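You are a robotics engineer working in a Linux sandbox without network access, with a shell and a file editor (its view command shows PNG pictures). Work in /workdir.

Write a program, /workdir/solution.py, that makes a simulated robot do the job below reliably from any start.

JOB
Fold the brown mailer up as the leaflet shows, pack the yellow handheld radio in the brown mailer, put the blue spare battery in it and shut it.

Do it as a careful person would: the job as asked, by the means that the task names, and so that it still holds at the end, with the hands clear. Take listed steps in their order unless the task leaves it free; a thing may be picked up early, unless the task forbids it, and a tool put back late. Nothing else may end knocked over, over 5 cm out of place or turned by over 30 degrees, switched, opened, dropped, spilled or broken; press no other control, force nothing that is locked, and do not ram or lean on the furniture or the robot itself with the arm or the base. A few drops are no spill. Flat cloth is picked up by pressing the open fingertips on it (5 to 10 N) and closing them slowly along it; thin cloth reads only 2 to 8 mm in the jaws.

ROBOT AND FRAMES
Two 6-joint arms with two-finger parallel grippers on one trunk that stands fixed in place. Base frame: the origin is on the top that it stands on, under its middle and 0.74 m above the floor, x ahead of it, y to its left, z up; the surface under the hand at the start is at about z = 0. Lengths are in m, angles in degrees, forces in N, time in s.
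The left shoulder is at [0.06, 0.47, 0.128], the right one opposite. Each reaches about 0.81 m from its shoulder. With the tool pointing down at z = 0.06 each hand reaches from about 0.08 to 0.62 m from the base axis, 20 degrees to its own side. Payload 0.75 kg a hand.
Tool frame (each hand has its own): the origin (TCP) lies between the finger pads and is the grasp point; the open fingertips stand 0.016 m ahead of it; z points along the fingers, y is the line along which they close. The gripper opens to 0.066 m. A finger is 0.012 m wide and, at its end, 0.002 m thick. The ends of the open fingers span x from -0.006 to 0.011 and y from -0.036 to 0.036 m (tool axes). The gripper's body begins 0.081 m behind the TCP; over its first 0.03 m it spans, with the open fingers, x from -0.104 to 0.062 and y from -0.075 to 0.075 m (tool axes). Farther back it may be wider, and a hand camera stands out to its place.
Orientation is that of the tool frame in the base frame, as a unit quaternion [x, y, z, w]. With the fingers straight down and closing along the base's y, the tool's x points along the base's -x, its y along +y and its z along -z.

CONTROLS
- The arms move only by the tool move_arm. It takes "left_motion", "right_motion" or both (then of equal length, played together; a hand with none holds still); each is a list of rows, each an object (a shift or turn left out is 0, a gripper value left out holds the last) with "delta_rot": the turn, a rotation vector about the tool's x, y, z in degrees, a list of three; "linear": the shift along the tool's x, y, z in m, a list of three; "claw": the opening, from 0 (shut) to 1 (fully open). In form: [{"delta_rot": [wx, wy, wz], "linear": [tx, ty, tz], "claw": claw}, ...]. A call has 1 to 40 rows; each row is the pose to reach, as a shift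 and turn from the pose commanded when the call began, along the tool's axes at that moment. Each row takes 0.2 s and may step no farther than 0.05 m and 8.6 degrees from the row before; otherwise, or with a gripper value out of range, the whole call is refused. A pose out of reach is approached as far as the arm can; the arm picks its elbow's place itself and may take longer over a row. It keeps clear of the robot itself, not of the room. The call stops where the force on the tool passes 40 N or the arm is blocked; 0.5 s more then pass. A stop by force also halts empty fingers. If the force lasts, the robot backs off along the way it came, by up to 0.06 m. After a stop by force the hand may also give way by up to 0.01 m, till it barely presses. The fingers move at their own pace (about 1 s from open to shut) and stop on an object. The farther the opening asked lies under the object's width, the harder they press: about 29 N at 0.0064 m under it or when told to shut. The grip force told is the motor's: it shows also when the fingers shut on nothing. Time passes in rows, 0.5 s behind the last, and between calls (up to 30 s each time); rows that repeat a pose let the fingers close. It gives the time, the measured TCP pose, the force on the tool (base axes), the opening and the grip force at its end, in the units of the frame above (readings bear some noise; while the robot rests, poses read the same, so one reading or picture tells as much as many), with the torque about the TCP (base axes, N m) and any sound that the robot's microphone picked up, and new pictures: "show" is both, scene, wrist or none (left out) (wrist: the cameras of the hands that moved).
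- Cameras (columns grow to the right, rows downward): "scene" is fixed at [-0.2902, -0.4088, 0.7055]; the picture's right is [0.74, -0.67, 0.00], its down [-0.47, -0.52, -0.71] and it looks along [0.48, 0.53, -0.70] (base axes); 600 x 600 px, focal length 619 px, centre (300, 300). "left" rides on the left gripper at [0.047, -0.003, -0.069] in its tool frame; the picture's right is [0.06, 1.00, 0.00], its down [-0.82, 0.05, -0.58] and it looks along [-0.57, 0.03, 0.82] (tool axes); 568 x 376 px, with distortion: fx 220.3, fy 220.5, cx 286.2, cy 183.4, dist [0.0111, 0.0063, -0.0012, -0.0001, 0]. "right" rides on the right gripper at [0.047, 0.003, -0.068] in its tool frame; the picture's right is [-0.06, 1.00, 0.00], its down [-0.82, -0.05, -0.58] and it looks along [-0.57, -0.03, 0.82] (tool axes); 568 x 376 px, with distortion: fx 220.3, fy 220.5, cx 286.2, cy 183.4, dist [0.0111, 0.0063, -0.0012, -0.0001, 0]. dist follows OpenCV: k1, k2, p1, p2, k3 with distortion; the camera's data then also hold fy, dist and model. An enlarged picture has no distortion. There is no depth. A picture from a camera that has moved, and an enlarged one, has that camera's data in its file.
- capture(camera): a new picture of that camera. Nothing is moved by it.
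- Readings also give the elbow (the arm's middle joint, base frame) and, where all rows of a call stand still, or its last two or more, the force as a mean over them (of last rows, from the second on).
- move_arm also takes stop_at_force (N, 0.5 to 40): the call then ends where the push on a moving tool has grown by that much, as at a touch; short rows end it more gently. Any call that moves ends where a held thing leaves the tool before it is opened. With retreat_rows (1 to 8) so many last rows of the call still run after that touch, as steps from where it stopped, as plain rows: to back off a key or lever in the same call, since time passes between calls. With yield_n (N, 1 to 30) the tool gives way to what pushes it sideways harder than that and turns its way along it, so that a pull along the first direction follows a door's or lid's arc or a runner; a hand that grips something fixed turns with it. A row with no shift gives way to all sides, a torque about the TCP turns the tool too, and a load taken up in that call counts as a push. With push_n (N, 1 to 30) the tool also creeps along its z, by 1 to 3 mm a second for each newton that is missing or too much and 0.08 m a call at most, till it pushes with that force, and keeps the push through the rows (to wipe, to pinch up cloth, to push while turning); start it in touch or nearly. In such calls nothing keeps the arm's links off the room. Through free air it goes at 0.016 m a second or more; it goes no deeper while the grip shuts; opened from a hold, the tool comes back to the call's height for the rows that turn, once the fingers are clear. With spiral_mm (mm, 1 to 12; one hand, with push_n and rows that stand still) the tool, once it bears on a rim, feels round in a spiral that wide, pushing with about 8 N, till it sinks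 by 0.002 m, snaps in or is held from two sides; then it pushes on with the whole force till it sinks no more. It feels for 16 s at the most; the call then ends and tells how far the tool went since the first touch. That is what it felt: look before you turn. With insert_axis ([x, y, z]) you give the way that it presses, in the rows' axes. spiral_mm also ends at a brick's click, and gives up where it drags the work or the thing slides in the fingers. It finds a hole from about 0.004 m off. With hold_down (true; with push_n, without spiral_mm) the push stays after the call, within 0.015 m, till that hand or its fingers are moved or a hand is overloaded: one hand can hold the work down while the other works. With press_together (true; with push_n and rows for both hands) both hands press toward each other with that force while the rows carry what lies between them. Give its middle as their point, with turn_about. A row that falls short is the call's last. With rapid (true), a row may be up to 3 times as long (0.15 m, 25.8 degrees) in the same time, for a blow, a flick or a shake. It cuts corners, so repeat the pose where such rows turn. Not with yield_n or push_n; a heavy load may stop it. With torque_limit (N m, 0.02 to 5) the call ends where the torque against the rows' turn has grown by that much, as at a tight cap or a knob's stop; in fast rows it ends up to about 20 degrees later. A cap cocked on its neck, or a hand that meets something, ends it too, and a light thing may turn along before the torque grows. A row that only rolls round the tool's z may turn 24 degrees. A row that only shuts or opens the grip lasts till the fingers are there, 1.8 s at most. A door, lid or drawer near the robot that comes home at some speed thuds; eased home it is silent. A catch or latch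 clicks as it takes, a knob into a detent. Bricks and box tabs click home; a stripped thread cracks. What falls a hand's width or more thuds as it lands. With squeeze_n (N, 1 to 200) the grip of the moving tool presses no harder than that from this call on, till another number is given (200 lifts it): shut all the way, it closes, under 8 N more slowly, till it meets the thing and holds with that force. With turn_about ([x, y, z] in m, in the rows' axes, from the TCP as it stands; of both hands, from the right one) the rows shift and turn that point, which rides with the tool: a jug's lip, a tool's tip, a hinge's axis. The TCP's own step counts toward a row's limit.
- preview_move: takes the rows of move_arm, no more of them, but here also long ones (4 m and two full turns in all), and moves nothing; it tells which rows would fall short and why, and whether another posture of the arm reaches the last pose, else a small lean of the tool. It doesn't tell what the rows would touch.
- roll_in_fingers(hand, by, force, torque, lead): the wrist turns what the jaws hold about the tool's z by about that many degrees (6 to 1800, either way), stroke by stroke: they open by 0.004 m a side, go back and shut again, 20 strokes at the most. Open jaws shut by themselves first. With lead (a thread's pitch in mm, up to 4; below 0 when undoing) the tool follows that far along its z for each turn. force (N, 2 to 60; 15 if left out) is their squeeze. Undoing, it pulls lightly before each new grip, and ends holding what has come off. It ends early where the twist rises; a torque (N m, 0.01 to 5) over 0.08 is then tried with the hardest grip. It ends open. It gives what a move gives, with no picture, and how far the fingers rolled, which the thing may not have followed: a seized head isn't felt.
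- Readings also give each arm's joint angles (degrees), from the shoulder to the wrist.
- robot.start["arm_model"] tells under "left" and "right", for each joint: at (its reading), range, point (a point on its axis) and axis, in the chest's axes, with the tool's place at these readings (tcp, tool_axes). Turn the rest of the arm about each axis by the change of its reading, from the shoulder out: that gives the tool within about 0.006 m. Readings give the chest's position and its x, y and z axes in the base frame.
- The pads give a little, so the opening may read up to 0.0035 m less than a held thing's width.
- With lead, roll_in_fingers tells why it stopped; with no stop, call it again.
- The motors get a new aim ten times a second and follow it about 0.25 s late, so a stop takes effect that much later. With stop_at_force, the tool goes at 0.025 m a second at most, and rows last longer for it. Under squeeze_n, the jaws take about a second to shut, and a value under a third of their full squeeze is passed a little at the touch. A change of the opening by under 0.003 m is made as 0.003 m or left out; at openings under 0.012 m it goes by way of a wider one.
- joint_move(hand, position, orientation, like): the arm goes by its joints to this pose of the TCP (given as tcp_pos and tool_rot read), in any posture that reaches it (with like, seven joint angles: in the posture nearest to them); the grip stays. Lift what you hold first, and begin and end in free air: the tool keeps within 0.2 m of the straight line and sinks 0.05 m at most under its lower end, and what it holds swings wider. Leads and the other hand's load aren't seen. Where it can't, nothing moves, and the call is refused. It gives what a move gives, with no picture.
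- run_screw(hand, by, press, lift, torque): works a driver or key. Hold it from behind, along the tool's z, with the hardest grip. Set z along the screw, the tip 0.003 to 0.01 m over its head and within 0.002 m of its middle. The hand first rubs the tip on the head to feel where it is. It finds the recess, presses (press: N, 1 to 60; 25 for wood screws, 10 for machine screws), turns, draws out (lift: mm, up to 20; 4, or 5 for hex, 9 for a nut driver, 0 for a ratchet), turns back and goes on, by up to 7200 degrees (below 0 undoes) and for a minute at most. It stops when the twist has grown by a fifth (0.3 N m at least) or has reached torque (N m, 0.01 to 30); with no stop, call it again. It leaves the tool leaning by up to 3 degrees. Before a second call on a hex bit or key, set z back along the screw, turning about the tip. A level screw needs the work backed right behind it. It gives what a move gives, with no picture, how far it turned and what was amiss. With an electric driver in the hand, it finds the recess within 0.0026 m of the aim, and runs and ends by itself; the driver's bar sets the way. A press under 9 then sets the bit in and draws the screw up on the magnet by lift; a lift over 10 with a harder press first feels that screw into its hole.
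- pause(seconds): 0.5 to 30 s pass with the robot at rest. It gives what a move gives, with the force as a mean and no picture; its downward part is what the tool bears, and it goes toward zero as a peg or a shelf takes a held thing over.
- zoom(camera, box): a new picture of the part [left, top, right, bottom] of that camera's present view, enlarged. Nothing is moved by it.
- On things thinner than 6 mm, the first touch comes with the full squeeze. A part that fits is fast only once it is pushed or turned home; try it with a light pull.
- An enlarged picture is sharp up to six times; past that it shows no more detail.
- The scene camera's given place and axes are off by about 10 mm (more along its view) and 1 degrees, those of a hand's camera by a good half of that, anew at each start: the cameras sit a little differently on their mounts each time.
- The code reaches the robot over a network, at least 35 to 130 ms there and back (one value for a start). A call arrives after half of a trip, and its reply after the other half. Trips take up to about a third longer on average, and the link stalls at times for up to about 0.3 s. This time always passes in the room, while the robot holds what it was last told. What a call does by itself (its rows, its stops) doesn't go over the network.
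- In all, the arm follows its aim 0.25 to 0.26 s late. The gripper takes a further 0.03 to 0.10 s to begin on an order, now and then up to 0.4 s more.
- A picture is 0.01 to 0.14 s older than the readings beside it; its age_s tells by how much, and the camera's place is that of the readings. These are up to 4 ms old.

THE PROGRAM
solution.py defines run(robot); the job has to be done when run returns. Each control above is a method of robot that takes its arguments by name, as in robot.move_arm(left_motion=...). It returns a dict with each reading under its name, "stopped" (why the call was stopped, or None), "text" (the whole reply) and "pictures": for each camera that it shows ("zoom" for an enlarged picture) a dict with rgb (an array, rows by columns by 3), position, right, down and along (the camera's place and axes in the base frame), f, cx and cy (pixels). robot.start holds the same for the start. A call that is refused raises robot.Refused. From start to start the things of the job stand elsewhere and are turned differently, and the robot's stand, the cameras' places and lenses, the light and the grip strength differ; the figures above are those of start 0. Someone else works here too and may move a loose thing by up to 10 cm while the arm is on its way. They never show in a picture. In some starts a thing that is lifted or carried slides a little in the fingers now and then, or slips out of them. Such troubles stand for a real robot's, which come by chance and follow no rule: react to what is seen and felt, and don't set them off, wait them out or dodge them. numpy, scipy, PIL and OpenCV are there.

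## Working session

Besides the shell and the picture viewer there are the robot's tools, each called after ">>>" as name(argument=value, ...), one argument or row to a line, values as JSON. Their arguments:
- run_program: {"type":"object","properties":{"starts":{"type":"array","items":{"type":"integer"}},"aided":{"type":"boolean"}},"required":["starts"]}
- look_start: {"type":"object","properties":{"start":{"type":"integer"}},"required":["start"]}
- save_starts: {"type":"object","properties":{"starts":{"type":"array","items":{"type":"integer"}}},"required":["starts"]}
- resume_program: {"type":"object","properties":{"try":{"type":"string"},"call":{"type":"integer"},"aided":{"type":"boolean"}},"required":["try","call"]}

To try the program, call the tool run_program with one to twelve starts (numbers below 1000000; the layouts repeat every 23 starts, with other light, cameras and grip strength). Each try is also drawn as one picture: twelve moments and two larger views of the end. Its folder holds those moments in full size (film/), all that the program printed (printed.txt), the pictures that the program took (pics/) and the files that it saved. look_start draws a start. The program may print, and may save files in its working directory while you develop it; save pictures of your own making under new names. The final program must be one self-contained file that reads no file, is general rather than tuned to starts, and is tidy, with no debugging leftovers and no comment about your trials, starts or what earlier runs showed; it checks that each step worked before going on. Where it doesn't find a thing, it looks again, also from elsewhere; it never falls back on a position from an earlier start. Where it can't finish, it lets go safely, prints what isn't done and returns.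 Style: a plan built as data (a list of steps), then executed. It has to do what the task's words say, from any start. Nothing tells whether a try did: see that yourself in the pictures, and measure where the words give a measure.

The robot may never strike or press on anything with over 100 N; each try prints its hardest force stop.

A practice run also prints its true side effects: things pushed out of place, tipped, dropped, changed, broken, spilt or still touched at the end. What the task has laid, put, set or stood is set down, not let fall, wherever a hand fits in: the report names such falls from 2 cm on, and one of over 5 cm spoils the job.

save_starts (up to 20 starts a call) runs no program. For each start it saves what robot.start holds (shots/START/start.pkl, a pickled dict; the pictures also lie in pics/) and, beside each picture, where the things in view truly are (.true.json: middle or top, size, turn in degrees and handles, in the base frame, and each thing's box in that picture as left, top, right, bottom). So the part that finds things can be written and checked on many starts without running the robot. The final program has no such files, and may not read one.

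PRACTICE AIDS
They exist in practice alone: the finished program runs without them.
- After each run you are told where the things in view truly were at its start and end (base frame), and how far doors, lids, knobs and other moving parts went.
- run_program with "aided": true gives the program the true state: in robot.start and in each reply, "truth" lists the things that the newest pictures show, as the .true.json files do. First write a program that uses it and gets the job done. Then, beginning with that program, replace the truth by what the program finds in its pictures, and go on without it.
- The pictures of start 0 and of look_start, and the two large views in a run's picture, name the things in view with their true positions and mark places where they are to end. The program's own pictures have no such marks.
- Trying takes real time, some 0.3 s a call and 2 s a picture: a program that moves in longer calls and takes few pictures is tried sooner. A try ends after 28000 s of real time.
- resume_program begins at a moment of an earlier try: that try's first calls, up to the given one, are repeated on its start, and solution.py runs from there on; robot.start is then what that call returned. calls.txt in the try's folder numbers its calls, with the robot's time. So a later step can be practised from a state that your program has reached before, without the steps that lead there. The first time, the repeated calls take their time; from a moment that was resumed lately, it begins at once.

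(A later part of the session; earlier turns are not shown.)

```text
truly, at the end (base frame, m): brown mailer middle [0.23, 0.159, 0.002], turned -101.0 degrees; yellow handheld radio middle [0.137, -0.25, 0.021], turned -84.0 degrees; brown mailer inside top [0.233, 0.159, 0.003], turned -101.0 degrees; blue spare battery middle [0.037, -0.251, 0.019], turned -91.0 degrees; brown mailer left lid wing middle [0.368, 0.238, 0.084], turned to 0.2 degrees (shut 90.0, open 0.0); brown mailer left inner wall middle [0.266, 0.351, 0.002], turned to -0.0 degrees (shut 90.0, open 0.0); brown mailer left wall top middle [0.259, 0.316, 0.002], turned to 0.1 degrees (shut 90.0, open 0.0); brown mailer left back ear middle [0.286, 0.239, 0.038], turned to 86.3 degrees (shut 90.0, open 0.0); brown mailer left front ear middle [0.209, 0.254, 0.037], turned to 85.2 degrees (shut 90.0, open 0.0); brown mailer left outer wall middle [0.253, 0.281, 0.002], turned to 0.0 degrees (shut 90.0, open 0.0); duster middle [0.352, 0.551, 0.018], its own corners [[0.282, 0.526, 0.001], [0.23, 0.578, 0.007], [0.5, 0.556, 0.001], [0.378, 0.436, 0.001]], 28% lying open; brown mailer lid middle [0.349, 0.137, 0.084], turned to -50.5 degrees (shut 90.0, open 0.0); brown mailer front wall middle [0.17, 0.171, 0.033], turned to 77.7 degrees (shut 90.0, open 0.0); brown mailer back wall middle [0.292, 0.148, 0.033], turned to 73.0 degrees (shut 90.0, open 0.0); black job board middle [0.082, -0.249, 0.012], turned -87.0 degrees; brown mailer tuck flap middle [0.422, 0.123, 0.115], turned to 0.9 degrees (shut 90.0, open 0.0)
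truly, parts that move: brown mailer tuck flap turns from 90 (shut) to 0 (open) degrees: -0 at the start, -0 to 4.6 on the way, 0.9 at the end; brown mailer lid turns from 90 (shut) to 0 (open) degrees: -0 at the start, -95 to 71.5 on the way, -50.5 at the end; brown mailer left lid wing turns from 90 (shut) to 0 (open) degrees: 0 at the start, 0 to 0.3 on the way, 0.2 at the end; brown mailer right lid wing turns from 90 (shut) to 0 (open) degrees: 0 at the start, 0 to 0.6 on the way, 0.4 at the end; brown mailer back wall turns from 90 (shut) to 0 (open) degrees: -0 at the start, -0.1 to 138.6 on the way, 73 at the end; brown mailer left back ear turns from 90 (shut) to 0 (open) degrees: 0 at the start, -5.7 to 148.4 on the way, 86.3 at the end; brown mailer right back ear turns from 90 (shut) to 0 (open) degrees: 0 at the start, -5.7 to 147.2 on the way, 85.6 at the end; brown mailer right inner wall turns from 90 (shut) to 0 (open) degrees: 0 at the start, -0.1 to 153.9 on the way, 87.1 at the end
Trouble with the step 'roll the right side over': it is not seen to have worked.
Trouble with the step 'roll the right side over': it is not seen to have worked.
Trouble with the step 'roll the right side over': the right inner wall is not down.
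Trouble with the step 'roll the right side over': a move was stopped: stopped in row 15 (right hand): the force on the tool passed its limit at 48 N (the readings are from after the stop); the commanded pose is now the measured one.
LEFT 13

start 15: the program ran to its end; ended at 621 s after 369 calls; force stops 0; side effects: none; picture: runs/061_start15/film.png
truly, at the start (base frame, m): brown mailer middle [0.162, 0.095, 0.002], turned -56.0 degrees; yellow handheld radio middle [0.173, -0.256, 0.021], turned -78.0 degrees; brown mailer inside top [0.165, 0.097, 0.003], turned -56.0 degrees; blue spare battery middle [0.073, -0.27, 0.019], turned -85.0 degrees; brown mailer right lid wing middle [0.362, 0.105, 0.002], turned to 0.0 degrees (shut 90.0, open 0.0); brown mailer right back ear middle [0.295, 0.05, 0.002], turned to 0.0 degrees (shut 90.0, open 0.0); brown mailer right outer wall middle [0.231, -0.008, 0.002], turned to -0.0 degrees (shut 90.0, open 0.0); brown mailer right wall top middle [0.251, -0.037, 0.002], turned to 0.0 degrees (shut 90.0, open 0.0); mailer leaflet middle [0.549, 0.144, 0.133], turned -73.0 degrees; brown mailer lid middle [0.304, 0.191, 0.002], turned to -0.0 degrees (shut 90.0, open 0.0); brown mailer right inner wall middle [0.271, -0.067, 0.002], turned to 0.0 degrees (shut 90.0, open 0.0); brown mailer back wall middle [0.234, 0.143, 0.002], turned to -0.0 degrees (shut 90.0, open 0.0); brown mailer tuck flap middle [0.371, 0.236, 0.002], turned to -0.0 degrees (shut 90.0, open 0.0); brown mailer right front ear middle [0.153, -0.045, 0.002], turned to -0.0 degrees (shut 90.0, open 0.0); brown mailer left lid wing middle [0.246, 0.276, 0.002], turned to 0.0 degrees (shut 90.0, open 0.0); brown mailer left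 back ear middle [0.17, 0.235, 0.002], turned to 0.0 degrees (shut 90.0, open 0.0)
truly, at the end (base frame, m): brown mailer middle [0.209, 0.184, 0.002], turned -118.0 degrees; yellow handheld radio middle [0.173, -0.256, 0.021], turned -78.0 degrees; brown mailer inside top [0.212, 0.182, 0.003], turned -118.0 degrees; blue spare battery middle [0.073, -0.27, 0.019], turned -85.0 degrees; brown mailer left front ear middle [0.217, 0.28, 0.037], turned to 86.0 degrees (shut 90.0, open 0.0); brown mailer left inner wall middle [0.299, 0.357, 0.002], turned to -0.0 degrees (shut 90.0, open 0.0); brown mailer left wall top middle [0.283, 0.325, 0.002], turned to -0.0 degrees (shut 90.0, open 0.0); brown mailer left back ear middle [0.289, 0.242, 0.04], turned to 86.4 degrees (shut 90.0, open 0.0); brown mailer left outer wall middle [0.266, 0.294, 0.002], turned to 0.0 degrees (shut 90.0, open 0.0); brown mailer left lid wing middle [0.373, 0.215, 0.071], turned to 0.2 degrees (shut 90.0, open 0.0); brown mailer front wall middle [0.155, 0.212, 0.033], turned to 78.2 degrees (shut 90.0, open 0.0); duster middle [0.352, 0.551, 0.018], its own corners [[0.282, 0.526, 0.001], [0.23, 0.578, 0.007], [0.5, 0.557, 0.001], [0.378, 0.436, 0.001]], 28% lying open; black job board middle [0.118, -0.262, 0.012], turned -81.0 degrees; brown mailer back wall middle [0.268, 0.153, 0.031], turned to 66.4 degrees (shut 90.0, open 0.0); brown mailer lid middle [0.325, 0.123, 0.071], turned to -55.8 degrees (shut 90.0, open 0.0); brown mailer right front ear middle [0.136, 0.126, 0.037], turned to 95.4 degrees (shut 90.0, open 0.0)
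truly, parts that move: brown mailer right lid wing turns from 90 (shut) to 0 (open) degrees: 0 at the start, -7.5 to 0.7 on the way, -1.3 at the end; brown mailer right back ear turns from 90 (shut) to 0 (open) degrees: 0 at the start, -3.7 to 146.9 on the way, 85.7 at the end; brown mailer right outer wall turns from 90 (shut) to 0 (open) degrees: -0 at the start, -0.3 to 90.6 on the way, 4.7 at the end; brown mailer right wall top turns from 90 (shut) to 0 (open) degrees: 0 at the start, 0 to 70.7 on the way, 39.9 at the end; brown mailer lid turns from 90 (shut) to 0 (open) degrees: -0 at the start, -95.3 to 69 on the way, -55.8 at the end; brown mailer right inner wall turns from 90 (shut) to 0 (open) degrees: 0 at the start, -0.1 to 131.2 on the way, 75.6 at the end; brown mailer back wall turns from 90 (shut) to 0 (open) degrees: -0 at the start, -0.1 to 137.3 on the way, 66.4 at the end; brown mailer tuck flap turns from 90 (shut) to 0 (open) degrees: -0 at the start, -0 to 4.4 on the way, 0.5 at the end
Trouble with the step 'fold the right front ear in': it is not seen to have worked.
Trouble with the step 'roll the right side over': it is not seen to have worked.
Trouble with the step 'roll the right side over': it is not seen to have worked.
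Trouble with the step 'roll the right side over': it is not seen to have worked.
Trouble with the step 'roll the right side over': the right hand cannot reach [184. 100. 111.].
LEFT 13

start 20: the program ran to its end; ended at 577 s after 333 calls; force stops 1, the hardest at 40 N; side effects: none; picture: runs/061_start20/film.png
truly, at the start (base frame, m): brown mailer middle [0.131, 0.16, 0.002], turned -74.0 degrees; yellow handheld radio middle [0.17, -0.246, 0.021], turned -88.0 degrees; brown mailer inside top [0.135, 0.161, 0.003], turned -74.0 degrees; blue spare battery middle [0.07, -0.24, 0.019], turned -95.0 degrees; brown mailer lid middle [0.296, 0.207, 0.002], turned to -0.0 degrees (shut 90.0, open 0.0); brown mailer right lid wing middle [0.324, 0.107, 0.002], turned to 0.0 degrees (shut 90.0, open 0.0); brown mailer tuck flap middle [0.374, 0.229, 0.002], turned to -0.0 degrees (shut 90.0, open 0.0); brown mailer back wall middle [0.214, 0.184, 0.002], turned to -0.0 degrees (shut 90.0, open 0.0); brown mailer right back ear middle [0.243, 0.076, 0.002], turned to 0.0 degrees (shut 90.0, open 0.0); brown mailer left lid wing middle [0.268, 0.306, 0.002], turned to 0.0 degrees (shut 90.0, open 0.0); brown mailer left back ear middle [0.183, 0.291, 0.002], turned to 0.0 degrees (shut 90.0, open 0.0); mailer leaflet middle [0.545, 0.058, 0.133], turned -103.0 degrees; brown mailer right outer wall middle [0.165, 0.041, 0.002], turned to -0.0 degrees (shut 90.0, open 0.0); brown mailer right wall top middle [0.174, 0.007, 0.002], turned to 0.0 degrees (shut 90.0, open 0.0); brown mailer right inner wall middle [0.184, -0.027, 0.002], turned to 0.0 degrees (shut 90.0, open 0.0); brown mailer left outer wall middle [0.097, 0.279, 0.002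], turned to -0.0 degrees (shut 90.0, open 0.0)
truly, at the end (base frame, m): brown mailer middle [0.228, 0.164, 0.002], turned -102.0 degrees; yellow handheld radio middle [0.17, -0.246, 0.021], turned -88.0 degrees; brown mailer inside top [0.232, 0.163, 0.003], turned -102.0 degrees; blue spare battery middle [0.07, -0.24, 0.019], turned -95.0 degrees; brown mailer left lid wing middle [0.367, 0.241, 0.084], turned to 0.1 degrees (shut 90.0, open 0.0); brown mailer left inner wall middle [0.268, 0.355, 0.003], turned to -0.0 degrees (shut 90.0, open 0.0); brown mailer left wall top middle [0.261, 0.32, 0.002], turned to 0.1 degrees (shut 90.0, open 0.0); brown mailer left back ear middle [0.285, 0.244, 0.038], turned to 84.8 degrees (shut 90.0, open 0.0); brown mailer left front ear middle [0.21, 0.259, 0.037], turned to 85.6 degrees (shut 90.0, open 0.0); brown mailer left outer wall middle [0.253, 0.285, 0.002], turned to 0.8 degrees (shut 90.0, open 0.0); duster middle [0.352, 0.551, 0.018], its own corners [[0.282, 0.526, 0.001], [0.23, 0.578, 0.007], [0.5, 0.557, 0.001], [0.378, 0.436, 0.001]], 28% lying open; brown mailer lid middle [0.346, 0.14, 0.084], turned to -53.1 degrees (shut 90.0, open 0.0); brown mailer front wall middle [0.169, 0.176, 0.033], turned to 78.7 degrees (shut 90.0, open 0.0); brown mailer back wall middle [0.29, 0.151, 0.033], turned to 74.7 degrees (shut 90.0, open 0.0); black job board middle [0.115, -0.241, 0.012], turned -91.0 degrees; brown mailer tuck flap middle [0.419, 0.125, 0.114], turned to 0.8 degrees (shut 90.0, open 0.0)
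truly, parts that move: brown mailer lid turns from 90 (shut) to 0 (open) degrees: -0 at the start, -99.6 to 71.6 on the way, -53.1 at the end; brown mailer right lid wing turns from 90 (shut) to 0 (open) degrees: 0 at the start, 0 to 0.5 on the way, 0.4 at the end; brown mailer tuck flap turns from 90 (shut) to 0 (open) degrees: -0 at the start, -0 to 4.6 on the way, 0.8 at the end; brown mailer back wall turns from 90 (shut) to 0 (open) degrees: -0 at the start, -0 to 141.7 on the way, 74.7 at the end; brown mailer right back ear turns from 90 (shut) to 0 (open) degrees: 0 at the start, -11.4 to 144.9 on the way, 84.3 at the end; brown mailer left lid wing turns from 90 (shut) to 0 (open) degrees: 0 at the start, -0.1 to 0.2 on the way, 0.1 at the end; brown mailer left back ear turns from 90 (shut) to 0 (open) degrees: 0 at the start, -11.4 to 147.9 on the way, 84.8 at the end; brown mailer right outer wall turns from 90 (shut) to 0 (open) degrees: -0 at the start, -0 to 90.4 on the way, 51.7 at the end
Trouble with the step 'roll the right side over': it is not seen to have worked.
Trouble with the step 'roll the right side over': it is not seen to have worked.
Trouble with the step 'roll the right side over': a move was stopped: stopped in row 6 (right hand): the force on the tool passed its limit at 40 N (the readings are from after the stop); the commanded pose is now the measured one.
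Trouble with the step 'roll the right side over': it is not seen to have worked.
LEFT 13

start 22: the program ran to its end; ended at 576 s after 349 calls; force stops 0; side effects: none; picture: runs/061_start22/film.png
truly, at the start (base frame, m): brown mailer middle [0.157, 0.115, 0.002], turned -81.0 degrees; yellow handheld radio middle [0.265, -0.223, 0.021], turned -11.0 degrees; brown mailer inside top [0.161, 0.115, 0.003], turned -81.0 degrees; blue spare battery middle [0.238, -0.321, 0.019], turned -18.0 degrees; brown mailer right lid wing middle [0.342, 0.04, 0.002], turned to 0.0 degrees (shut 90.0, open 0.0); brown mailer lid middle [0.326, 0.142, 0.002], turned to -0.0 degrees (shut 90.0, open 0.0); brown mailer tuck flap middle [0.406, 0.155, 0.002], turned to -0.0 degrees (shut 90.0, open 0.0); brown mailer right back ear middle [0.258, 0.018, 0.002], turned to 0.0 degrees (shut 90.0, open 0.0); brown mailer back wall middle [0.242, 0.129, 0.002], turned to -0.0 degrees (shut 90.0, open 0.0); mailer leaflet middle [0.549, -0.005, 0.133], turned -108.0 degrees; black job board middle [0.248, -0.277, 0.012], turned -14.0 degrees; brown mailer left lid wing middle [0.309, 0.244, 0.002], turned to 0.0 degrees (shut 90.0, open 0.0); brown mailer right outer wall middle [0.176, -0.007, 0.002], turned to -0.0 degrees (shut 90.0, open 0.0); brown mailer right wall top middle [0.182, -0.043, 0.002], turned to 0.0 degrees (shut 90.0, open 0.0); brown mailer left back ear middle [0.223, 0.238, 0.002], turned to 0.0 degrees (shut 90.0, open 0.0); brown mailer right inner wall middle [0.187, -0.077, 0.002], turned to 0.0 degrees (shut 90.0, open 0.0)
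truly, at the end (base frame, m): brown mailer middle [0.213, 0.152, 0.002], turned -100.0 degrees; yellow handheld radio middle [0.265, -0.223, 0.021], turned -11.0 degrees; brown mailer inside top [0.217, 0.151, 0.003], turned -100.0 degrees; blue spare battery middle [0.238, -0.321, 0.019], turned -18.0 degrees; brown mailer left lid wing middle [0.351, 0.232, 0.083], turned to 0.2 degrees (shut 90.0, open 0.0); brown mailer left inner wall middle [0.248, 0.344, 0.002], turned to 0.1 degrees (shut 90.0, open 0.0); brown mailer left wall top middle [0.242, 0.309, 0.002], turned to 0.1 degrees (shut 90.0, open 0.0); brown mailer left back ear middle [0.268, 0.233, 0.038], turned to 86.3 degrees (shut 90.0, open 0.0); black job board middle [0.248, -0.277, 0.012], turned -14.0 degrees; brown mailer left front ear middle [0.193, 0.247, 0.037], turned to 85.1 degrees (shut 90.0, open 0.0); brown mailer left outer wall middle [0.235, 0.274, 0.002], turned to 0.2 degrees (shut 90.0, open 0.0); duster middle [0.352, 0.551, 0.018], its own corners [[0.282, 0.526, 0.001], [0.23, 0.578, 0.007], [0.5, 0.557, 0.001], [0.378, 0.436, 0.001]], 28% lying open; brown mailer lid middle [0.332, 0.131, 0.083], turned to -52.1 degrees (shut 90.0, open 0.0); brown mailer back wall middle [0.275, 0.141, 0.033], turned to 73.7 degrees (shut 90.0, open 0.0); brown mailer tuck flap middle [0.407, 0.117, 0.113], turned to 0.7 degrees (shut 90.0, open 0.0); brown mailer front wall middle [0.154, 0.163, 0.033], turned to 78.4 degrees (shut 90.0, open 0.0)
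truly, parts that move: brown mailer right lid wing turns from 90 (shut) to 0 (open) degrees: 0 at the start, 0 to 0.6 on the way, 0.4 at the end; brown mailer lid turns from 90 (shut) to 0 (open) degrees: -0 at the start, -97.1 to 72.9 on the way, -52.1 at the end; brown mailer tuck flap turns from 90 (shut) to 0 (open) degrees: -0 at the start, -0 to 4.7 on the way, 0.7 at the end; brown mailer right back ear turns from 90 (shut) to 0 (open) degrees: 0 at the start, -8 to 146 on the way, 85 at the end; brown mailer back wall turns from 90 (shut) to 0 (open) degrees: -0 at the start, -0 to 140.2 on the way, 73.7 at the end; brown mailer left lid wing turns from 90 (shut) to 0 (open) degrees: 0 at the start, 0 to 0.4 on the way, 0.2 at the end; brown mailer right outer wall turns from 90 (shut) to 0 (open) degrees: -0 at the start, -0 to 90.4 on the way, 23.8 at the end; brown mailer right wall top turns from 90 (shut) to 0 (open) degrees: 0 at the start, -0.1 to 68.8 on the way, 35.6 at the end
Trouble with the step 'roll the right side over': it is not seen to have worked.
Trouble with the step 'roll the right side over': it is not seen to have worked.
Trouble with the step 'roll the right side over': it is not seen to have worked.
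Trouble with the step 'roll the right side over': it is not seen to have worked.
LEFT 13

start 1: the program ran to its end; ended at 597 s after 340 calls; force stops 1, the hardest at 40 N; side effects: none; picture: runs/061_start1/film.png
truly, at the start (base frame, m): brown mailer middle [0.117, 0.176, 0.002], turned -74.0 degrees; yellow handheld radio middle [0.237, -0.262, 0.021], turned -81.0 degrees; brown mailer inside top [0.12, 0.177, 0.003], turned -74.0 degrees; blue spare battery middle [0.136, -0.27, 0.019], turned -88.0 degrees; brown mailer right lid wing middle [0.31, 0.125, 0.002], turned to 0.0 degrees (shut 90.0, open 0.0); brown mailer right back ear middle [0.229, 0.093, 0.002], turned to 0.0 degrees (shut 90.0, open 0.0); brown mailer lid middle [0.281, 0.224, 0.002], turned to -0.0 degrees (shut 90.0, open 0.0); brown mailer tuck flap middle [0.359, 0.247, 0.002], turned to -0.0 degrees (shut 90.0, open 0.0); mailer leaflet middle [0.549, 0.048, 0.133], turned -103.0 degrees; brown mailer back wall middle [0.2, 0.2, 0.002], turned to -0.0 degrees (shut 90.0, open 0.0); brown mailer right outer wall middle [0.151, 0.058, 0.002], turned to -0.0 degrees (shut 90.0, open 0.0); brown mailer right wall top middle [0.161, 0.023, 0.002], turned to 0.0 degrees (shut 90.0, open 0.0); brown mailer right inner wall middle [0.171, -0.011, 0.002], turned to 0.0 degrees (shut 90.0, open 0.0); black job board middle [0.181, -0.265, 0.012], turned -84.0 degrees; brown mailer left lid wing middle [0.252, 0.323, 0.002], turned to 0.0 degrees (shut 90.0, open 0.0); brown mailer left back ear middle [0.167, 0.307, 0.002], turned to 0.0 degrees (shut 90.0, open 0.0)
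truly, at the end (base frame, m): brown mailer middle [0.214, 0.17, 0.002], turned -111.0 degrees; yellow handheld radio middle [0.237, -0.262, 0.021], turned -81.0 degrees; brown mailer inside top [0.218, 0.168, 0.003], turned -111.0 degrees; blue spare battery middle [0.136, -0.27, 0.019], turned -88.0 degrees; brown mailer left inner wall middle [0.285, 0.351, 0.002], turned to -0.0 degrees (shut 90.0, open 0.0); brown mailer left front ear middle [0.212, 0.266, 0.037], turned to 86.3 degrees (shut 90.0, open 0.0); brown mailer left wall top middle [0.272, 0.318, 0.002], turned to -0.0 degrees (shut 90.0, open 0.0); brown mailer left lid wing middle [0.365, 0.222, 0.083], turned to 0.1 degrees (shut 90.0, open 0.0); brown mailer left back ear middle [0.284, 0.237, 0.038], turned to 87.4 degrees (shut 90.0, open 0.0); brown mailer left outer wall middle [0.259, 0.285, 0.002], turned to 0.0 degrees (shut 90.0, open 0.0); black job board middle [0.181, -0.265, 0.012], turned -84.0 degrees; brown mailer front wall middle [0.158, 0.192, 0.033], turned to 78.1 degrees (shut 90.0, open 0.0); brown mailer lid middle [0.327, 0.125, 0.083], turned to -51.5 degrees (shut 90.0, open 0.0); brown mailer back wall middle [0.273, 0.146, 0.033], turned to 73.4 degrees (shut 90.0, open 0.0); brown mailer tuck flap middle [0.397, 0.098, 0.114], turned to 0.7 degrees (shut 90.0, open 0.0); brown mailer right front ear middle [0.148, 0.102, 0.037], turned to 91.3 degrees (shut 90.0, open 0.0)
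truly, parts that move: brown mailer right lid wing turns from 90 (shut) to 0 (open) degrees: 0 at the start, 0 to 0.7 on the way, 0.3 at the end; brown mailer right back ear turns from 90 (shut) to 0 (open) degrees: 0 at the start, -6.7 to 147.2 on the way, 85.6 at the end; brown mailer lid turns from 90 (shut) to 0 (open) degrees: -0 at the start, -96.6 to 70.4 on the way, -51.5 at the end; brown mailer tuck flap turns from 90 (shut) to 0 (open) degrees: -0 at the start, -0 to 4.3 on the way, 0.7 at the end; brown mailer back wall turns from 90 (shut) to 0 (open) degrees: -0 at the start, -0 to 139.3 on the way, 73.4 at the end; brown mailer right outer wall turns from 90 (shut) to 0 (open) degrees: -0 at the start, -0.1 to 92.7 on the way, 12.6 at the end; brown mailer right wall top turns from 90 (shut) to 0 (open) degrees: 0 at the start, -0.1 to 67.2 on the way, 27.9 at the end; brown mailer right inner wall turns from 90 (shut) to 0 (open) degrees: 0 at the start, -0.2 to 119.2 on the way, 70.7 at the end
Trouble with the step 'roll the right side over': it is not seen to have worked.
Trouble with the step 'roll the right side over': a move was stopped: stopped in row 16 (right hand): the force on the tool passed its limit at 40 N (the readings are from after the stop); the commanded pose is now the measured one.
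Trouble with the step 'roll the right side over': it is not seen to have worked.
Trouble with the step 'roll the right side over': it is not seen to have worked.
LEFT 13

start 2: the program ran to its end; ended at 398 s after 245 calls; force stops 0; side effects: none; picture: runs/061_start2/film.png
truly, at the start (base frame, m): brown mailer middle [0.159, 0.119, 0.002], turned -57.0 degrees; yellow handheld radio middle [0.16, -0.244, 0.021], turned -79.0 degrees; brown mailer inside top [0.162, 0.121, 0.003], turned -57.0 degrees; blue spare battery middle [0.06, -0.254, 0.019], turned -86.0 degrees; brown mailer right back ear middle [0.291, 0.071, 0.002], turned to 0.0 degrees (shut 90.0, open 0.0); brown mailer right lid wing middle [0.359, 0.125, 0.002], turned to 0.0 degrees (shut 90.0, open 0.0); brown mailer right outer wall middle [0.226, 0.015, 0.002], turned to -0.0 degrees (shut 90.0, open 0.0); brown mailer back wall middle [0.231, 0.166, 0.002], turned to -0.0 degrees (shut 90.0, open 0.0); brown mailer right wall top middle [0.245, -0.015, 0.002], turned to 0.0 degrees (shut 90.0, open 0.0); brown mailer lid middle [0.303, 0.212, 0.002], turned to -0.0 degrees (shut 90.0, open 0.0); brown mailer right inner wall middle [0.265, -0.045, 0.002], turned to 0.0 degrees (shut 90.0, open 0.0); mailer leaflet middle [0.562, 0.004, 0.133], turned -104.0 degrees; brown mailer tuck flap middle [0.371, 0.256, 0.002], turned to -0.0 degrees (shut 90.0, open 0.0); brown mailer right front ear middle [0.148, -0.021, 0.002], turned to -0.0 degrees (shut 90.0, open 0.0); brown mailer left lid wing middle [0.246, 0.299, 0.002], turned to 0.0 degrees (shut 90.0, open 0.0); brown mailer left back ear middle [0.17, 0.258, 0.002], turned to 0.0 degrees (shut 90.0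, open 0.0)
truly, at the end (base frame, m): brown mailer middle [0.211, 0.135, 0.002], turned -104.0 degrees; yellow handheld radio middle [0.16, -0.244, 0.021], turned -79.0 degrees; brown mailer inside top [0.215, 0.134, 0.003], turned -104.0 degrees; blue spare battery middle [0.06, -0.254, 0.019], turned -86.0 degrees; brown mailer left inner wall middle [0.258, 0.324, 0.002], turned to -0.0 degrees (shut 90.0, open 0.0); brown mailer left wall top middle [0.25, 0.289, 0.002], turned to -0.0 degrees (shut 90.0, open 0.0); brown mailer left front ear middle [0.197, 0.229, 0.037], turned to 89.6 degrees (shut 90.0, open 0.0); brown mailer left lid wing middle [0.359, 0.204, 0.079], turned to 0.1 degrees (shut 90.0, open 0.0); brown mailer left back ear middle [0.301, 0.227, 0.03], turned to -0.8 degrees (shut 90.0, open 0.0); brown mailer left outer wall middle [0.241, 0.255, 0.002], turned to 0.1 degrees (shut 90.0, open 0.0); duster middle [0.352, 0.551, 0.018], its own corners [[0.282, 0.526, 0.001], [0.23, 0.578, 0.007], [0.5, 0.557, 0.001], [0.378, 0.436, 0.001]], 28% lying open; black job board middle [0.104, -0.248, 0.012], turned -82.0 degrees; brown mailer front wall middle [0.152, 0.15, 0.033], turned to 79.1 degrees (shut 90.0, open 0.0); brown mailer lid middle [0.334, 0.104, 0.079], turned to -50.0 degrees (shut 90.0, open 0.0); brown mailer back wall middle [0.274, 0.119, 0.032], turned to 69.0 degrees (shut 90.0, open 0.0); brown mailer tuck flap middle [0.408, 0.085, 0.106], turned to 0.7 degrees (shut 90.0, open 0.0)
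truly, parts that move: brown mailer right back ear turns from 90 (shut) to 0 (open) degrees: 0 at the start, -6.7 to 147.6 on the way, 85.5 at the end; brown mailer right lid wing turns from 90 (shut) to 0 (open) degrees: 0 at the start, 0 to 0.7 on the way, 0.6 at the end; brown mailer right outer wall turns from 90 (shut) to 0 (open) degrees: -0 at the start, -0 to 0.7 on the way, 0.1 at the end; brown mailer back wall turns from 90 (shut) to 0 (open) degrees: -0 at the start, -0.1 to 139.4 on the way, 69 at the end; brown mailer right wall top turns from 90 (shut) to 0 (open) degrees: 0 at the start, 0 to 0 on the way, -0 at the end; brown mailer lid turns from 90 (shut) to 0 (open) degrees: -0 at the start, -96.2 to 83.3 on the way, -50 at the end; brown mailer right inner wall turns from 90 (shut) to 0 (open) degrees: 0 at the start, 0 to 0 on the way, -0 at the end; brown mailer tuck flap turns from 90 (shut) to 0 (open) degrees: -0 at the start, -0 to 9 on the way, 0.7 at the end
Trouble with the step 'fold the left front ear in': it is not seen to have worked.
Trouble with the step 'fold the left front ear in': it is not seen to have worked.
Trouble with the step 'fold the left front ear in': it is not seen to have worked.
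Trouble with the step 'fold the left front ear in': it is not seen to have worked.
LEFT 16

start 7: the program ran to its end; ended at 614 s after 345 calls; force stops 1, the hardest at 40 N; side effects: none; picture: runs/061_start7/film.png
truly, at the start (base frame, m): brown mailer middle [0.153, 0.131, 0.002], turned -57.0 degrees; yellow handheld radio middle [0.204, -0.23, 0.021], turned -74.0 degrees; brown mailer inside top [0.156, 0.133, 0.003], turned -57.0 degrees; blue spare battery middle [0.105, -0.25, 0.019], turned -81.0 degrees; brown mailer right lid wing middle [0.353, 0.135, 0.002], turned to 0.0 degrees (shut 90.0, open 0.0); brown mailer right back ear middle [0.284, 0.082, 0.002], turned to 0.0 degrees (shut 90.0, open 0.0); brown mailer lid middle [0.297, 0.223, 0.002], turned to -0.0 degrees (shut 90.0, open 0.0); brown mailer back wall middle [0.226, 0.177, 0.002], turned to -0.0 degrees (shut 90.0, open 0.0); brown mailer right outer wall middle [0.219, 0.026, 0.002], turned to -0.0 degrees (shut 90.0, open 0.0); mailer leaflet middle [0.558, 0.029, 0.133], turned -99.0 degrees; brown mailer right wall top middle [0.239, -0.004, 0.002], turned to 0.0 degrees (shut 90.0, open 0.0); brown mailer right inner wall middle [0.257, -0.034, 0.002], turned to 0.0 degrees (shut 90.0, open 0.0); brown mailer tuck flap middle [0.366, 0.266, 0.002], turned to -0.0 degrees (shut 90.0, open 0.0); black job board middle [0.149, -0.24, 0.012], turned -77.0 degrees; brown mailer right front ear middle [0.141, -0.009, 0.002], turned to -0.0 degrees (shut 90.0, open 0.0); brown mailer left lid wing middle [0.242, 0.31, 0.002], turned to 0.0 degrees (shut 90.0, open 0.0)
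truly, at the end (base frame, m): brown mailer middle [0.226, 0.163, 0.002], turned -103.0 degrees; yellow handheld radio middle [0.204, -0.23, 0.021], turned -74.0 degrees; brown mailer inside top [0.23, 0.162, 0.003], turned -103.0 degrees; blue spare battery middle [0.105, -0.25, 0.019], turned -81.0 degrees; brown mailer left lid wing middle [0.368, 0.236, 0.084], turned to 0.3 degrees (shut 90.0, open 0.0); brown mailer left inner wall middle [0.272, 0.353, 0.002], turned to -0.0 degrees (shut 90.0, open 0.0); brown mailer left wall top middle [0.264, 0.318, 0.002], turned to -0.0 degrees (shut 90.0, open 0.0); brown mailer left back ear middle [0.286, 0.241, 0.038], turned to 86.4 degrees (shut 90.0, open 0.0); brown mailer left front ear middle [0.211, 0.259, 0.037], turned to 85.7 degrees (shut 90.0, open 0.0); brown mailer left outer wall middle [0.255, 0.284, 0.002], turned to 0.1 degrees (shut 90.0, open 0.0); black job board middle [0.149, -0.24, 0.012], turned -77.0 degrees; brown mailer lid middle [0.344, 0.135, 0.084], turned to -51.1 degrees (shut 90.0, open 0.0); brown mailer back wall middle [0.288, 0.149, 0.033], turned to 73.5 degrees (shut 90.0, open 0.0); brown mailer front wall middle [0.167, 0.178, 0.033], turned to 78.1 degrees (shut 90.0, open 0.0); brown mailer tuck flap middle [0.417, 0.118, 0.115], turned to 0.8 degrees (shut 90.0, open 0.0); brown mailer right front ear middle [0.17, 0.089, 0.037], turned to 93.7 degrees (shut 90.0, open 0.0)
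truly, parts that move: brown mailer right lid wing turns from 90 (shut) to 0 (open) degrees: 0 at the start, 0 to 0.5 on the way, 0.3 at the end; brown mailer right back ear turns from 90 (shut) to 0 (open) degrees: 0 at the start, -6.7 to 147.3 on the way, 85.7 at the end; brown mailer lid turns from 90 (shut) to 0 (open) degrees: -0 at the start, -96.9 to 72.4 on the way, -51.1 at the end; brown mailer back wall turns from 90 (shut) to 0 (open) degrees: -0 at the start, -0 to 139.5 on the way, 73.5 at the end; brown mailer right outer wall turns from 90 (shut) to 0 (open) degrees: -0 at the start, -0.1 to 90.4 on the way, 17.9 at the end; brown mailer right wall top turns from 90 (shut) to 0 (open) degrees: 0 at the start, 0 to 80.1 on the way, 44.2 at the end; brown mailer right inner wall turns from 90 (shut) to 0 (open) degrees: 0 at the start, -0.1 to 119.1 on the way, 71.2 at the end; brown mailer tuck flap turns from 90 (shut) to 0 (open) degrees: -0 at the start, -0 to 4.6 on the way, 0.8 at the end
Trouble with the step 'roll the right side over': it is not seen to have worked.
Trouble with the step 'roll the right side over': a move was stopped: stopped in row 13 (right hand): the force on the tool passed its limit at 40 N (the readings are from after the stop); the commanded pose is now the measured one.
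Trouble with the step 'roll the right side over': it is not seen to have worked.
Trouble with the step 'roll the right side over': it is not seen to have worked.
LEFT 13

start 8: the program ran to its end; ended at 656 s after 383 calls; force stops 1, the hardest at 47 N; side effects: none; picture: runs/061_start8/film.png
truly, at the start (base frame, m): brown mailer middle [0.142, 0.056, 0.002], turned -75.0 degrees; yellow handheld radio middle [0.213, -0.263, 0.021], turned -81.0 degrees; brown mailer inside top [0.146, 0.058, 0.003], turned -75.0 degrees; blue spare battery middle [0.112, -0.27, 0.019], turned -88.0 degrees; duster middle [0.352, 0.551, 0.018], its own corners [[0.282, 0.526, 0.001], [0.23, 0.578, 0.007], [0.5, 0.556, 0.001], [0.378, 0.436, 0.001]], 28% lying open; black job board middle [0.157, -0.265, 0.012], turned -84.0 degrees; brown mailer left lid wing middle [0.28, 0.202, 0.002], turned to 0.0 degrees (shut 90.0, open 0.0); brown mailer right inner wall middle [0.193, -0.131, 0.002], turned to 0.0 degrees (shut 90.0, open 0.0); brown mailer tuck flap middle [0.385, 0.123, 0.002], turned to -0.0 degrees (shut 90.0, open 0.0); brown mailer left back ear middle [0.194, 0.186, 0.002], turned to 0.0 degrees (shut 90.0, open 0.0); brown mailer right wall top middle [0.184, -0.097, 0.002], turned to 0.0 degrees (shut 90.0, open 0.0)
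truly, at the end (base frame, m): brown mailer middle [0.224, 0.215, 0.002], turned -118.0 degrees; yellow handheld radio middle [0.213, -0.263, 0.021], turned -81.0 degrees; brown mailer inside top [0.228, 0.213, 0.003], turned -118.0 degrees; blue spare battery middle [0.112, -0.27, 0.019], turned -88.0 degrees; brown mailer left front ear middle [0.233, 0.311, 0.037], turned to 86.1 degrees (shut 90.0, open 0.0); brown mailer left back ear middle [0.301, 0.275, 0.038], turned to 86.7 degrees (shut 90.0, open 0.0); brown mailer left wall top middle [0.299, 0.356, 0.002], turned to 0.1 degrees (shut 90.0, open 0.0); brown mailer left inner wall middle [0.315, 0.387, 0.002], turned to -0.0 degrees (shut 90.0, open 0.0); brown mailer left lid wing middle [0.38, 0.25, 0.084], turned to 0.1 degrees (shut 90.0, open 0.0); brown mailer left outer wall middle [0.282, 0.324, 0.002], turned to 0.0 degrees (shut 90.0, open 0.0); brown mailer front wall middle [0.171, 0.243, 0.033], turned to 78.8 degrees (shut 90.0, open 0.0); black job board middle [0.157, -0.265, 0.012], turned -84.0 degrees; brown mailer lid middle [0.331, 0.158, 0.083], turned to -51.2 degrees (shut 90.0, open 0.0); brown mailer back wall middle [0.28, 0.185, 0.033], turned to 73.3 degrees (shut 90.0, open 0.0); duster middle [0.352, 0.551, 0.018], its own corners [[0.282, 0.526, 0.001], [0.23, 0.578, 0.007], [0.5, 0.556, 0.001], [0.378, 0.436, 0.001]], 28% lying open; brown mailer tuck flap middle [0.398, 0.123, 0.114], turned to 0.9 degrees (shut 90.0, open 0.0)
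truly, parts that move: brown mailer left lid wing turns from 90 (shut) to 0 (open) degrees: 0 at the start, -0.1 to 0.2 on the way, 0.1 at the end; brown mailer right inner wall turns from 90 (shut) to 0 (open) degrees: 0 at the start, -0.7 to 155.9 on the way, 94.1 at the end; brown mailer tuck flap turns from 90 (shut) to 0 (open) degrees: -0 at the start, -0 to 4.9 on the way, 0.9 at the end; brown mailer left back ear turns from 90 (shut) to 0 (open) degrees: 0 at the start, -6.7 to 149 on the way, 86.7 at the end; brown mailer right wall top turns from 90 (shut) to 0 (open) degrees: 0 at the start, -1.3 to 100.7 on the way, 27.5 at the end; brown mailer left inner wall turns from 90 (shut) to 0 (open) degrees: 0 at the start, -0.1 to 0 on the way, -0 at the end; brown mailer left wall top turns from 90 (shut) to 0 (open) degrees: 0 at the start, -0.1 to 0.1 on the way, 0.1 at the end; brown mailer left outer wall turns from 90 (shut) to 0 (open) degrees: -0 at the start, -0 to 0.8 on the way, 0 at the end
Trouble with the step 'raise the front wall': the left hand did not get the front; its fingers stand 6 mm apart.
Trouble with the step 'fold the right front ear in': it is not seen to have worked.
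Trouble with the step 'roll the right side over': it is not seen to have worked.
Trouble with the step 'roll the right side over': a move was stopped: stopped in row 14 (right hand): the force on the tool passed its limit at 47 N (the readings are from after the stop); the commanded pose is now the measured one.
Trouble with the step 'roll the right side over': it is not seen to have worked.
Trouble with the step 'roll the right side over': the right hand cannot reach [190.  99. 111.].
LEFT 13

start 9: the program ran to its end; ended at 614 s after 362 calls; force stops 0; side effects: none; picture: runs/061_start9/film.png
truly, at the start (base frame, m): brown mailer middle [0.084, 0.143, 0.002], turned -90.0 degrees; yellow handheld radio middle [0.135, -0.225, 0.021], turned -89.0 degrees; brown mailer inside top [0.088, 0.143, 0.003], turned -90.0 degrees; blue spare battery middle [0.034, -0.218, 0.019], turned -96.0 degrees; brown mailer tuck flap middle [0.337, 0.141, 0.002], turned to -0.0 degrees (shut 90.0, open 0.0); brown mailer lid middle [0.256, 0.142, 0.002], turned to -0.0 degrees (shut 90.0, open 0.0); brown mailer right lid wing middle [0.255, 0.038, 0.002], turned to 0.0 degrees (shut 90.0, open 0.0); mailer leaflet middle [0.554, 0.054, 0.133], turned -106.0 degrees; brown mailer left lid wing middle [0.256, 0.245, 0.002], turned to 0.0 degrees (shut 90.0, open 0.0); brown mailer back wall middle [0.171, 0.142, 0.002], turned to -0.0 degrees (shut 90.0, open 0.0); brown mailer right back ear middle [0.169, 0.031, 0.002], turned to 0.0 degrees (shut 90.0, open 0.0); brown mailer left back ear middle [0.17, 0.253, 0.002], turned to 0.0 degrees (shut 90.0, open 0.0); brown mailer right outer wall middle [0.083, 0.019, 0.002], turned to -0.0 degrees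 (shut 90.0, open 0.0); brown mailer right wall top middle [0.083, -0.017, 0.002], turned to 0.0 degrees (shut 90.0, open 0.0); black job board middle [0.079, -0.22, 0.012], turned -92.0 degrees; brown mailer left outer wall middle [0.085, 0.266, 0.002], turned to -0.0 degrees (shut 90.0, open 0.0)
truly, at the end (base frame, m): brown mailer middle [0.241, 0.13, 0.002], turned -85.0 degrees; yellow handheld radio middle [0.135, -0.225, 0.021], turned -89.0 degrees; brown mailer inside top [0.245, 0.131, 0.003], turned -85.0 degrees; blue spare battery middle [0.034, -0.218, 0.019], turned -96.0 degrees; brown mailer left lid wing middle [0.353, 0.243, 0.084], turned to 0.1 degrees (shut 90.0, open 0.0); brown mailer left inner wall middle [0.225, 0.324, 0.003], turned to 0.0 degrees (shut 90.0, open 0.0); brown mailer left wall top middle [0.228, 0.289, 0.002], turned to 0.2 degrees (shut 90.0, open 0.0); brown mailer left back ear middle [0.273, 0.223, 0.038], turned to 84.7 degrees (shut 90.0, open 0.0); brown mailer left outer wall middle [0.231, 0.254, 0.002], turned to 0.5 degrees (shut 90.0, open 0.0); brown mailer left front ear middle [0.197, 0.216, 0.037], turned to 85.4 degrees (shut 90.0, open 0.0); duster middle [0.352, 0.551, 0.018], its own corners [[0.282, 0.526, 0.001], [0.23, 0.578, 0.007], [0.5, 0.556, 0.001], [0.378, 0.436, 0.001]], 28% lying open; brown mailer lid middle [0.361, 0.14, 0.084], turned to -51.7 degrees (shut 90.0, open 0.0); brown mailer tuck flap middle [0.436, 0.147, 0.114], turned to 0.8 degrees (shut 90.0, open 0.0); brown mailer back wall middle [0.304, 0.136, 0.033], turned to 73.7 degrees (shut 90.0, open 0.0); black job board middle [0.079, -0.22, 0.012], turned -92.0 degrees; brown mailer front wall middle [0.18, 0.126, 0.033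], turned to 78.1 degrees (shut 90.0, open 0.0)
truly, parts that move: brown mailer tuck flap turns from 90 (shut) to 0 (open) degrees: -0 at the start, -0 to 4.8 on the way, 0.8 at the end; brown mailer lid turns from 90 (shut) to 0 (open) degrees: -0 at the start, -97 to 72.5 on the way, -51.7 at the end; brown mailer right lid wing turns from 90 (shut) to 0 (open) degrees: 0 at the start, 0 to 0.7 on the way, 0.5 at the end; brown mailer left lid wing turns from 90 (shut) to 0 (open) degrees: 0 at the start, 0 to 0.1 on the way, 0.1 at the end; brown mailer back wall turns from 90 (shut) to 0 (open) degrees: -0 at the start, -0.1 to 139.9 on the way, 73.7 at the end; brown mailer right back ear turns from 90 (shut) to 0 (open) degrees: 0 at the start, -7.5 to 147 on the way, 85.5 at the end; brown mailer left back ear turns from 90 (shut) to 0 (open) degrees: 0 at the start, -7.5 to 149 on the way, 84.7 at the end; brown mailer right outer wall turns from 90 (shut) to 0 (open) degrees: -0 at the start, -0 to 90.4 on the way, 51.7 at the end
Trouble with the step 'fold the right front ear in': it is not seen to have worked.
Trouble with the step 'roll the right side over': it is not seen to have worked.
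Trouble with the step 'roll the right side over': it is not seen to have worked.
Trouble with the step 'roll the right side over': it is not seen to have worked.
Trouble with the step 'roll the right side over': it is not seen to have worked.
LEFT 13

start 10: the program ran to its end; ended at 597 s after 348 calls; force stops 0; side effects: none; picture: runs/061_start10/film.png
truly, at the start (base frame, m): brown mailer middle [0.162, 0.124, 0.002], turned -78.0 degrees; yellow handheld radio middle [0.207, -0.222, 0.021], turned -86.0 degrees; brown mailer inside top [0.166, 0.124, 0.003], turned -78.0 degrees; blue spare battery middle [0.106, -0.221, 0.019], turned -93.0 degrees; brown mailer right lid wing middle [0.351, 0.057, 0.002], turned to 0.0 degrees (shut 90.0, open 0.0); brown mailer lid middle [0.33, 0.158, 0.002], turned to -0.0 degrees (shut 90.0, open 0.0); brown mailer right back ear middle [0.268, 0.032, 0.002], turned to 0.0 degrees (shut 90.0, open 0.0); brown mailer back wall middle [0.247, 0.141, 0.002], turned to -0.0 degrees (shut 90.0, open 0.0); brown mailer tuck flap middle [0.41, 0.175, 0.002], turned to -0.0 degrees (shut 90.0, open 0.0); mailer leaflet middle [0.548, 0.004, 0.133], turned -93.0 degrees; brown mailer left lid wing middle [0.309, 0.26, 0.002], turned to 0.0 degrees (shut 90.0, open 0.0); brown mailer right outer wall middle [0.187, 0.003, 0.002], turned to -0.0 degrees (shut 90.0, open 0.0); brown mailer left back ear middle [0.223, 0.25, 0.002], turned to 0.0 degrees (shut 90.0, open 0.0); brown mailer right wall top middle [0.195, -0.032, 0.002], turned to 0.0 degrees (shut 90.0, open 0.0); brown mailer right inner wall middle [0.202, -0.067, 0.002], turned to 0.0 degrees (shut 90.0, open 0.0); black job board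 middle [0.151, -0.22, 0.012], turned -89.0 degrees
truly, at the end (base frame, m): brown mailer middle [0.206, 0.149, 0.002], turned -108.0 degrees; yellow handheld radio middle [0.207, -0.222, 0.021], turned -86.0 degrees; brown mailer inside top [0.21, 0.148, 0.003], turned -108.0 degrees; blue spare battery middle [0.106, -0.221, 0.019], turned -93.0 degrees; brown mailer left inner wall middle [0.267, 0.334, 0.002], turned to -0.0 degrees (shut 90.0, open 0.0); brown mailer left wall top middle [0.256, 0.3, 0.002], turned to -0.0 degrees (shut 90.0, open 0.0); brown mailer left lid wing middle [0.354, 0.21, 0.083], turned to 0.2 degrees (shut 90.0, open 0.0); brown mailer left front ear middle [0.199, 0.245, 0.037], turned to 85.8 degrees (shut 90.0, open 0.0); brown mailer left back ear middle [0.272, 0.221, 0.038], turned to 86.4 degrees (shut 90.0, open 0.0); brown mailer left outer wall middle [0.245, 0.266, 0.002], turned to 0.1 degrees (shut 90.0, open 0.0); black job board middle [0.151, -0.22, 0.012], turned -89.0 degrees; brown mailer lid middle [0.322, 0.111, 0.083], turned to -51.8 degrees (shut 90.0, open 0.0); brown mailer front wall middle [0.149, 0.168, 0.033], turned to 78.3 degrees (shut 90.0, open 0.0); brown mailer back wall middle [0.267, 0.129, 0.033], turned to 73.4 degrees (shut 90.0, open 0.0); brown mailer tuck flap middle [0.393, 0.088, 0.113], turned to 0.9 degrees (shut 90.0, open 0.0); brown mailer right front ear middle [0.144, 0.077, 0.037], turned to 90.3 degrees (shut 90.0, open 0.0)
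truly, parts that move: brown mailer right lid wing turns from 90 (shut) to 0 (open) degrees: 0 at the start, -0.1 to 0.2 on the way, -0.1 at the end; brown mailer lid turns from 90 (shut) to 0 (open) degrees: -0 at the start, -96.8 to 70.9 on the way, -51.8 at the end; brown mailer right back ear turns from 90 (shut) to 0 (open) degrees: 0 at the start, -6.8 to 146.6 on the way, 85.2 at the end; brown mailer back wall turns from 90 (shut) to 0 (open) degrees: -0 at the start, -0 to 139.5 on the way, 73.4 at the end; brown mailer tuck flap turns from 90 (shut) to 0 (open) degrees: -0 at the start, -0 to 4.6 on the way, 0.9 at the end; brown mailer left lid wing turns from 90 (shut) to 0 (open) degrees: 0 at the start, 0 to 0.3 on the way, 0.2 at the end; brown mailer right outer wall turns from 90 (shut) to 0 (open) degrees: -0 at the start, -0 to 90.9 on the way, 20.9 at the end; brown mailer left back ear turns from 90 (shut) to 0 (open) degrees: 0 at the start, -6.8 to 148.7 on the way, 86.4 at the end
Trouble with the step 'roll the right side over': it is not seen to have worked.
Trouble with the step 'roll the right side over': it is not seen to have worked.
Trouble with the step 'roll the right side over': it is not seen to have worked.
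Trouble with the step 'roll the right side over': it is not seen to have worked.
LEFT 13
```

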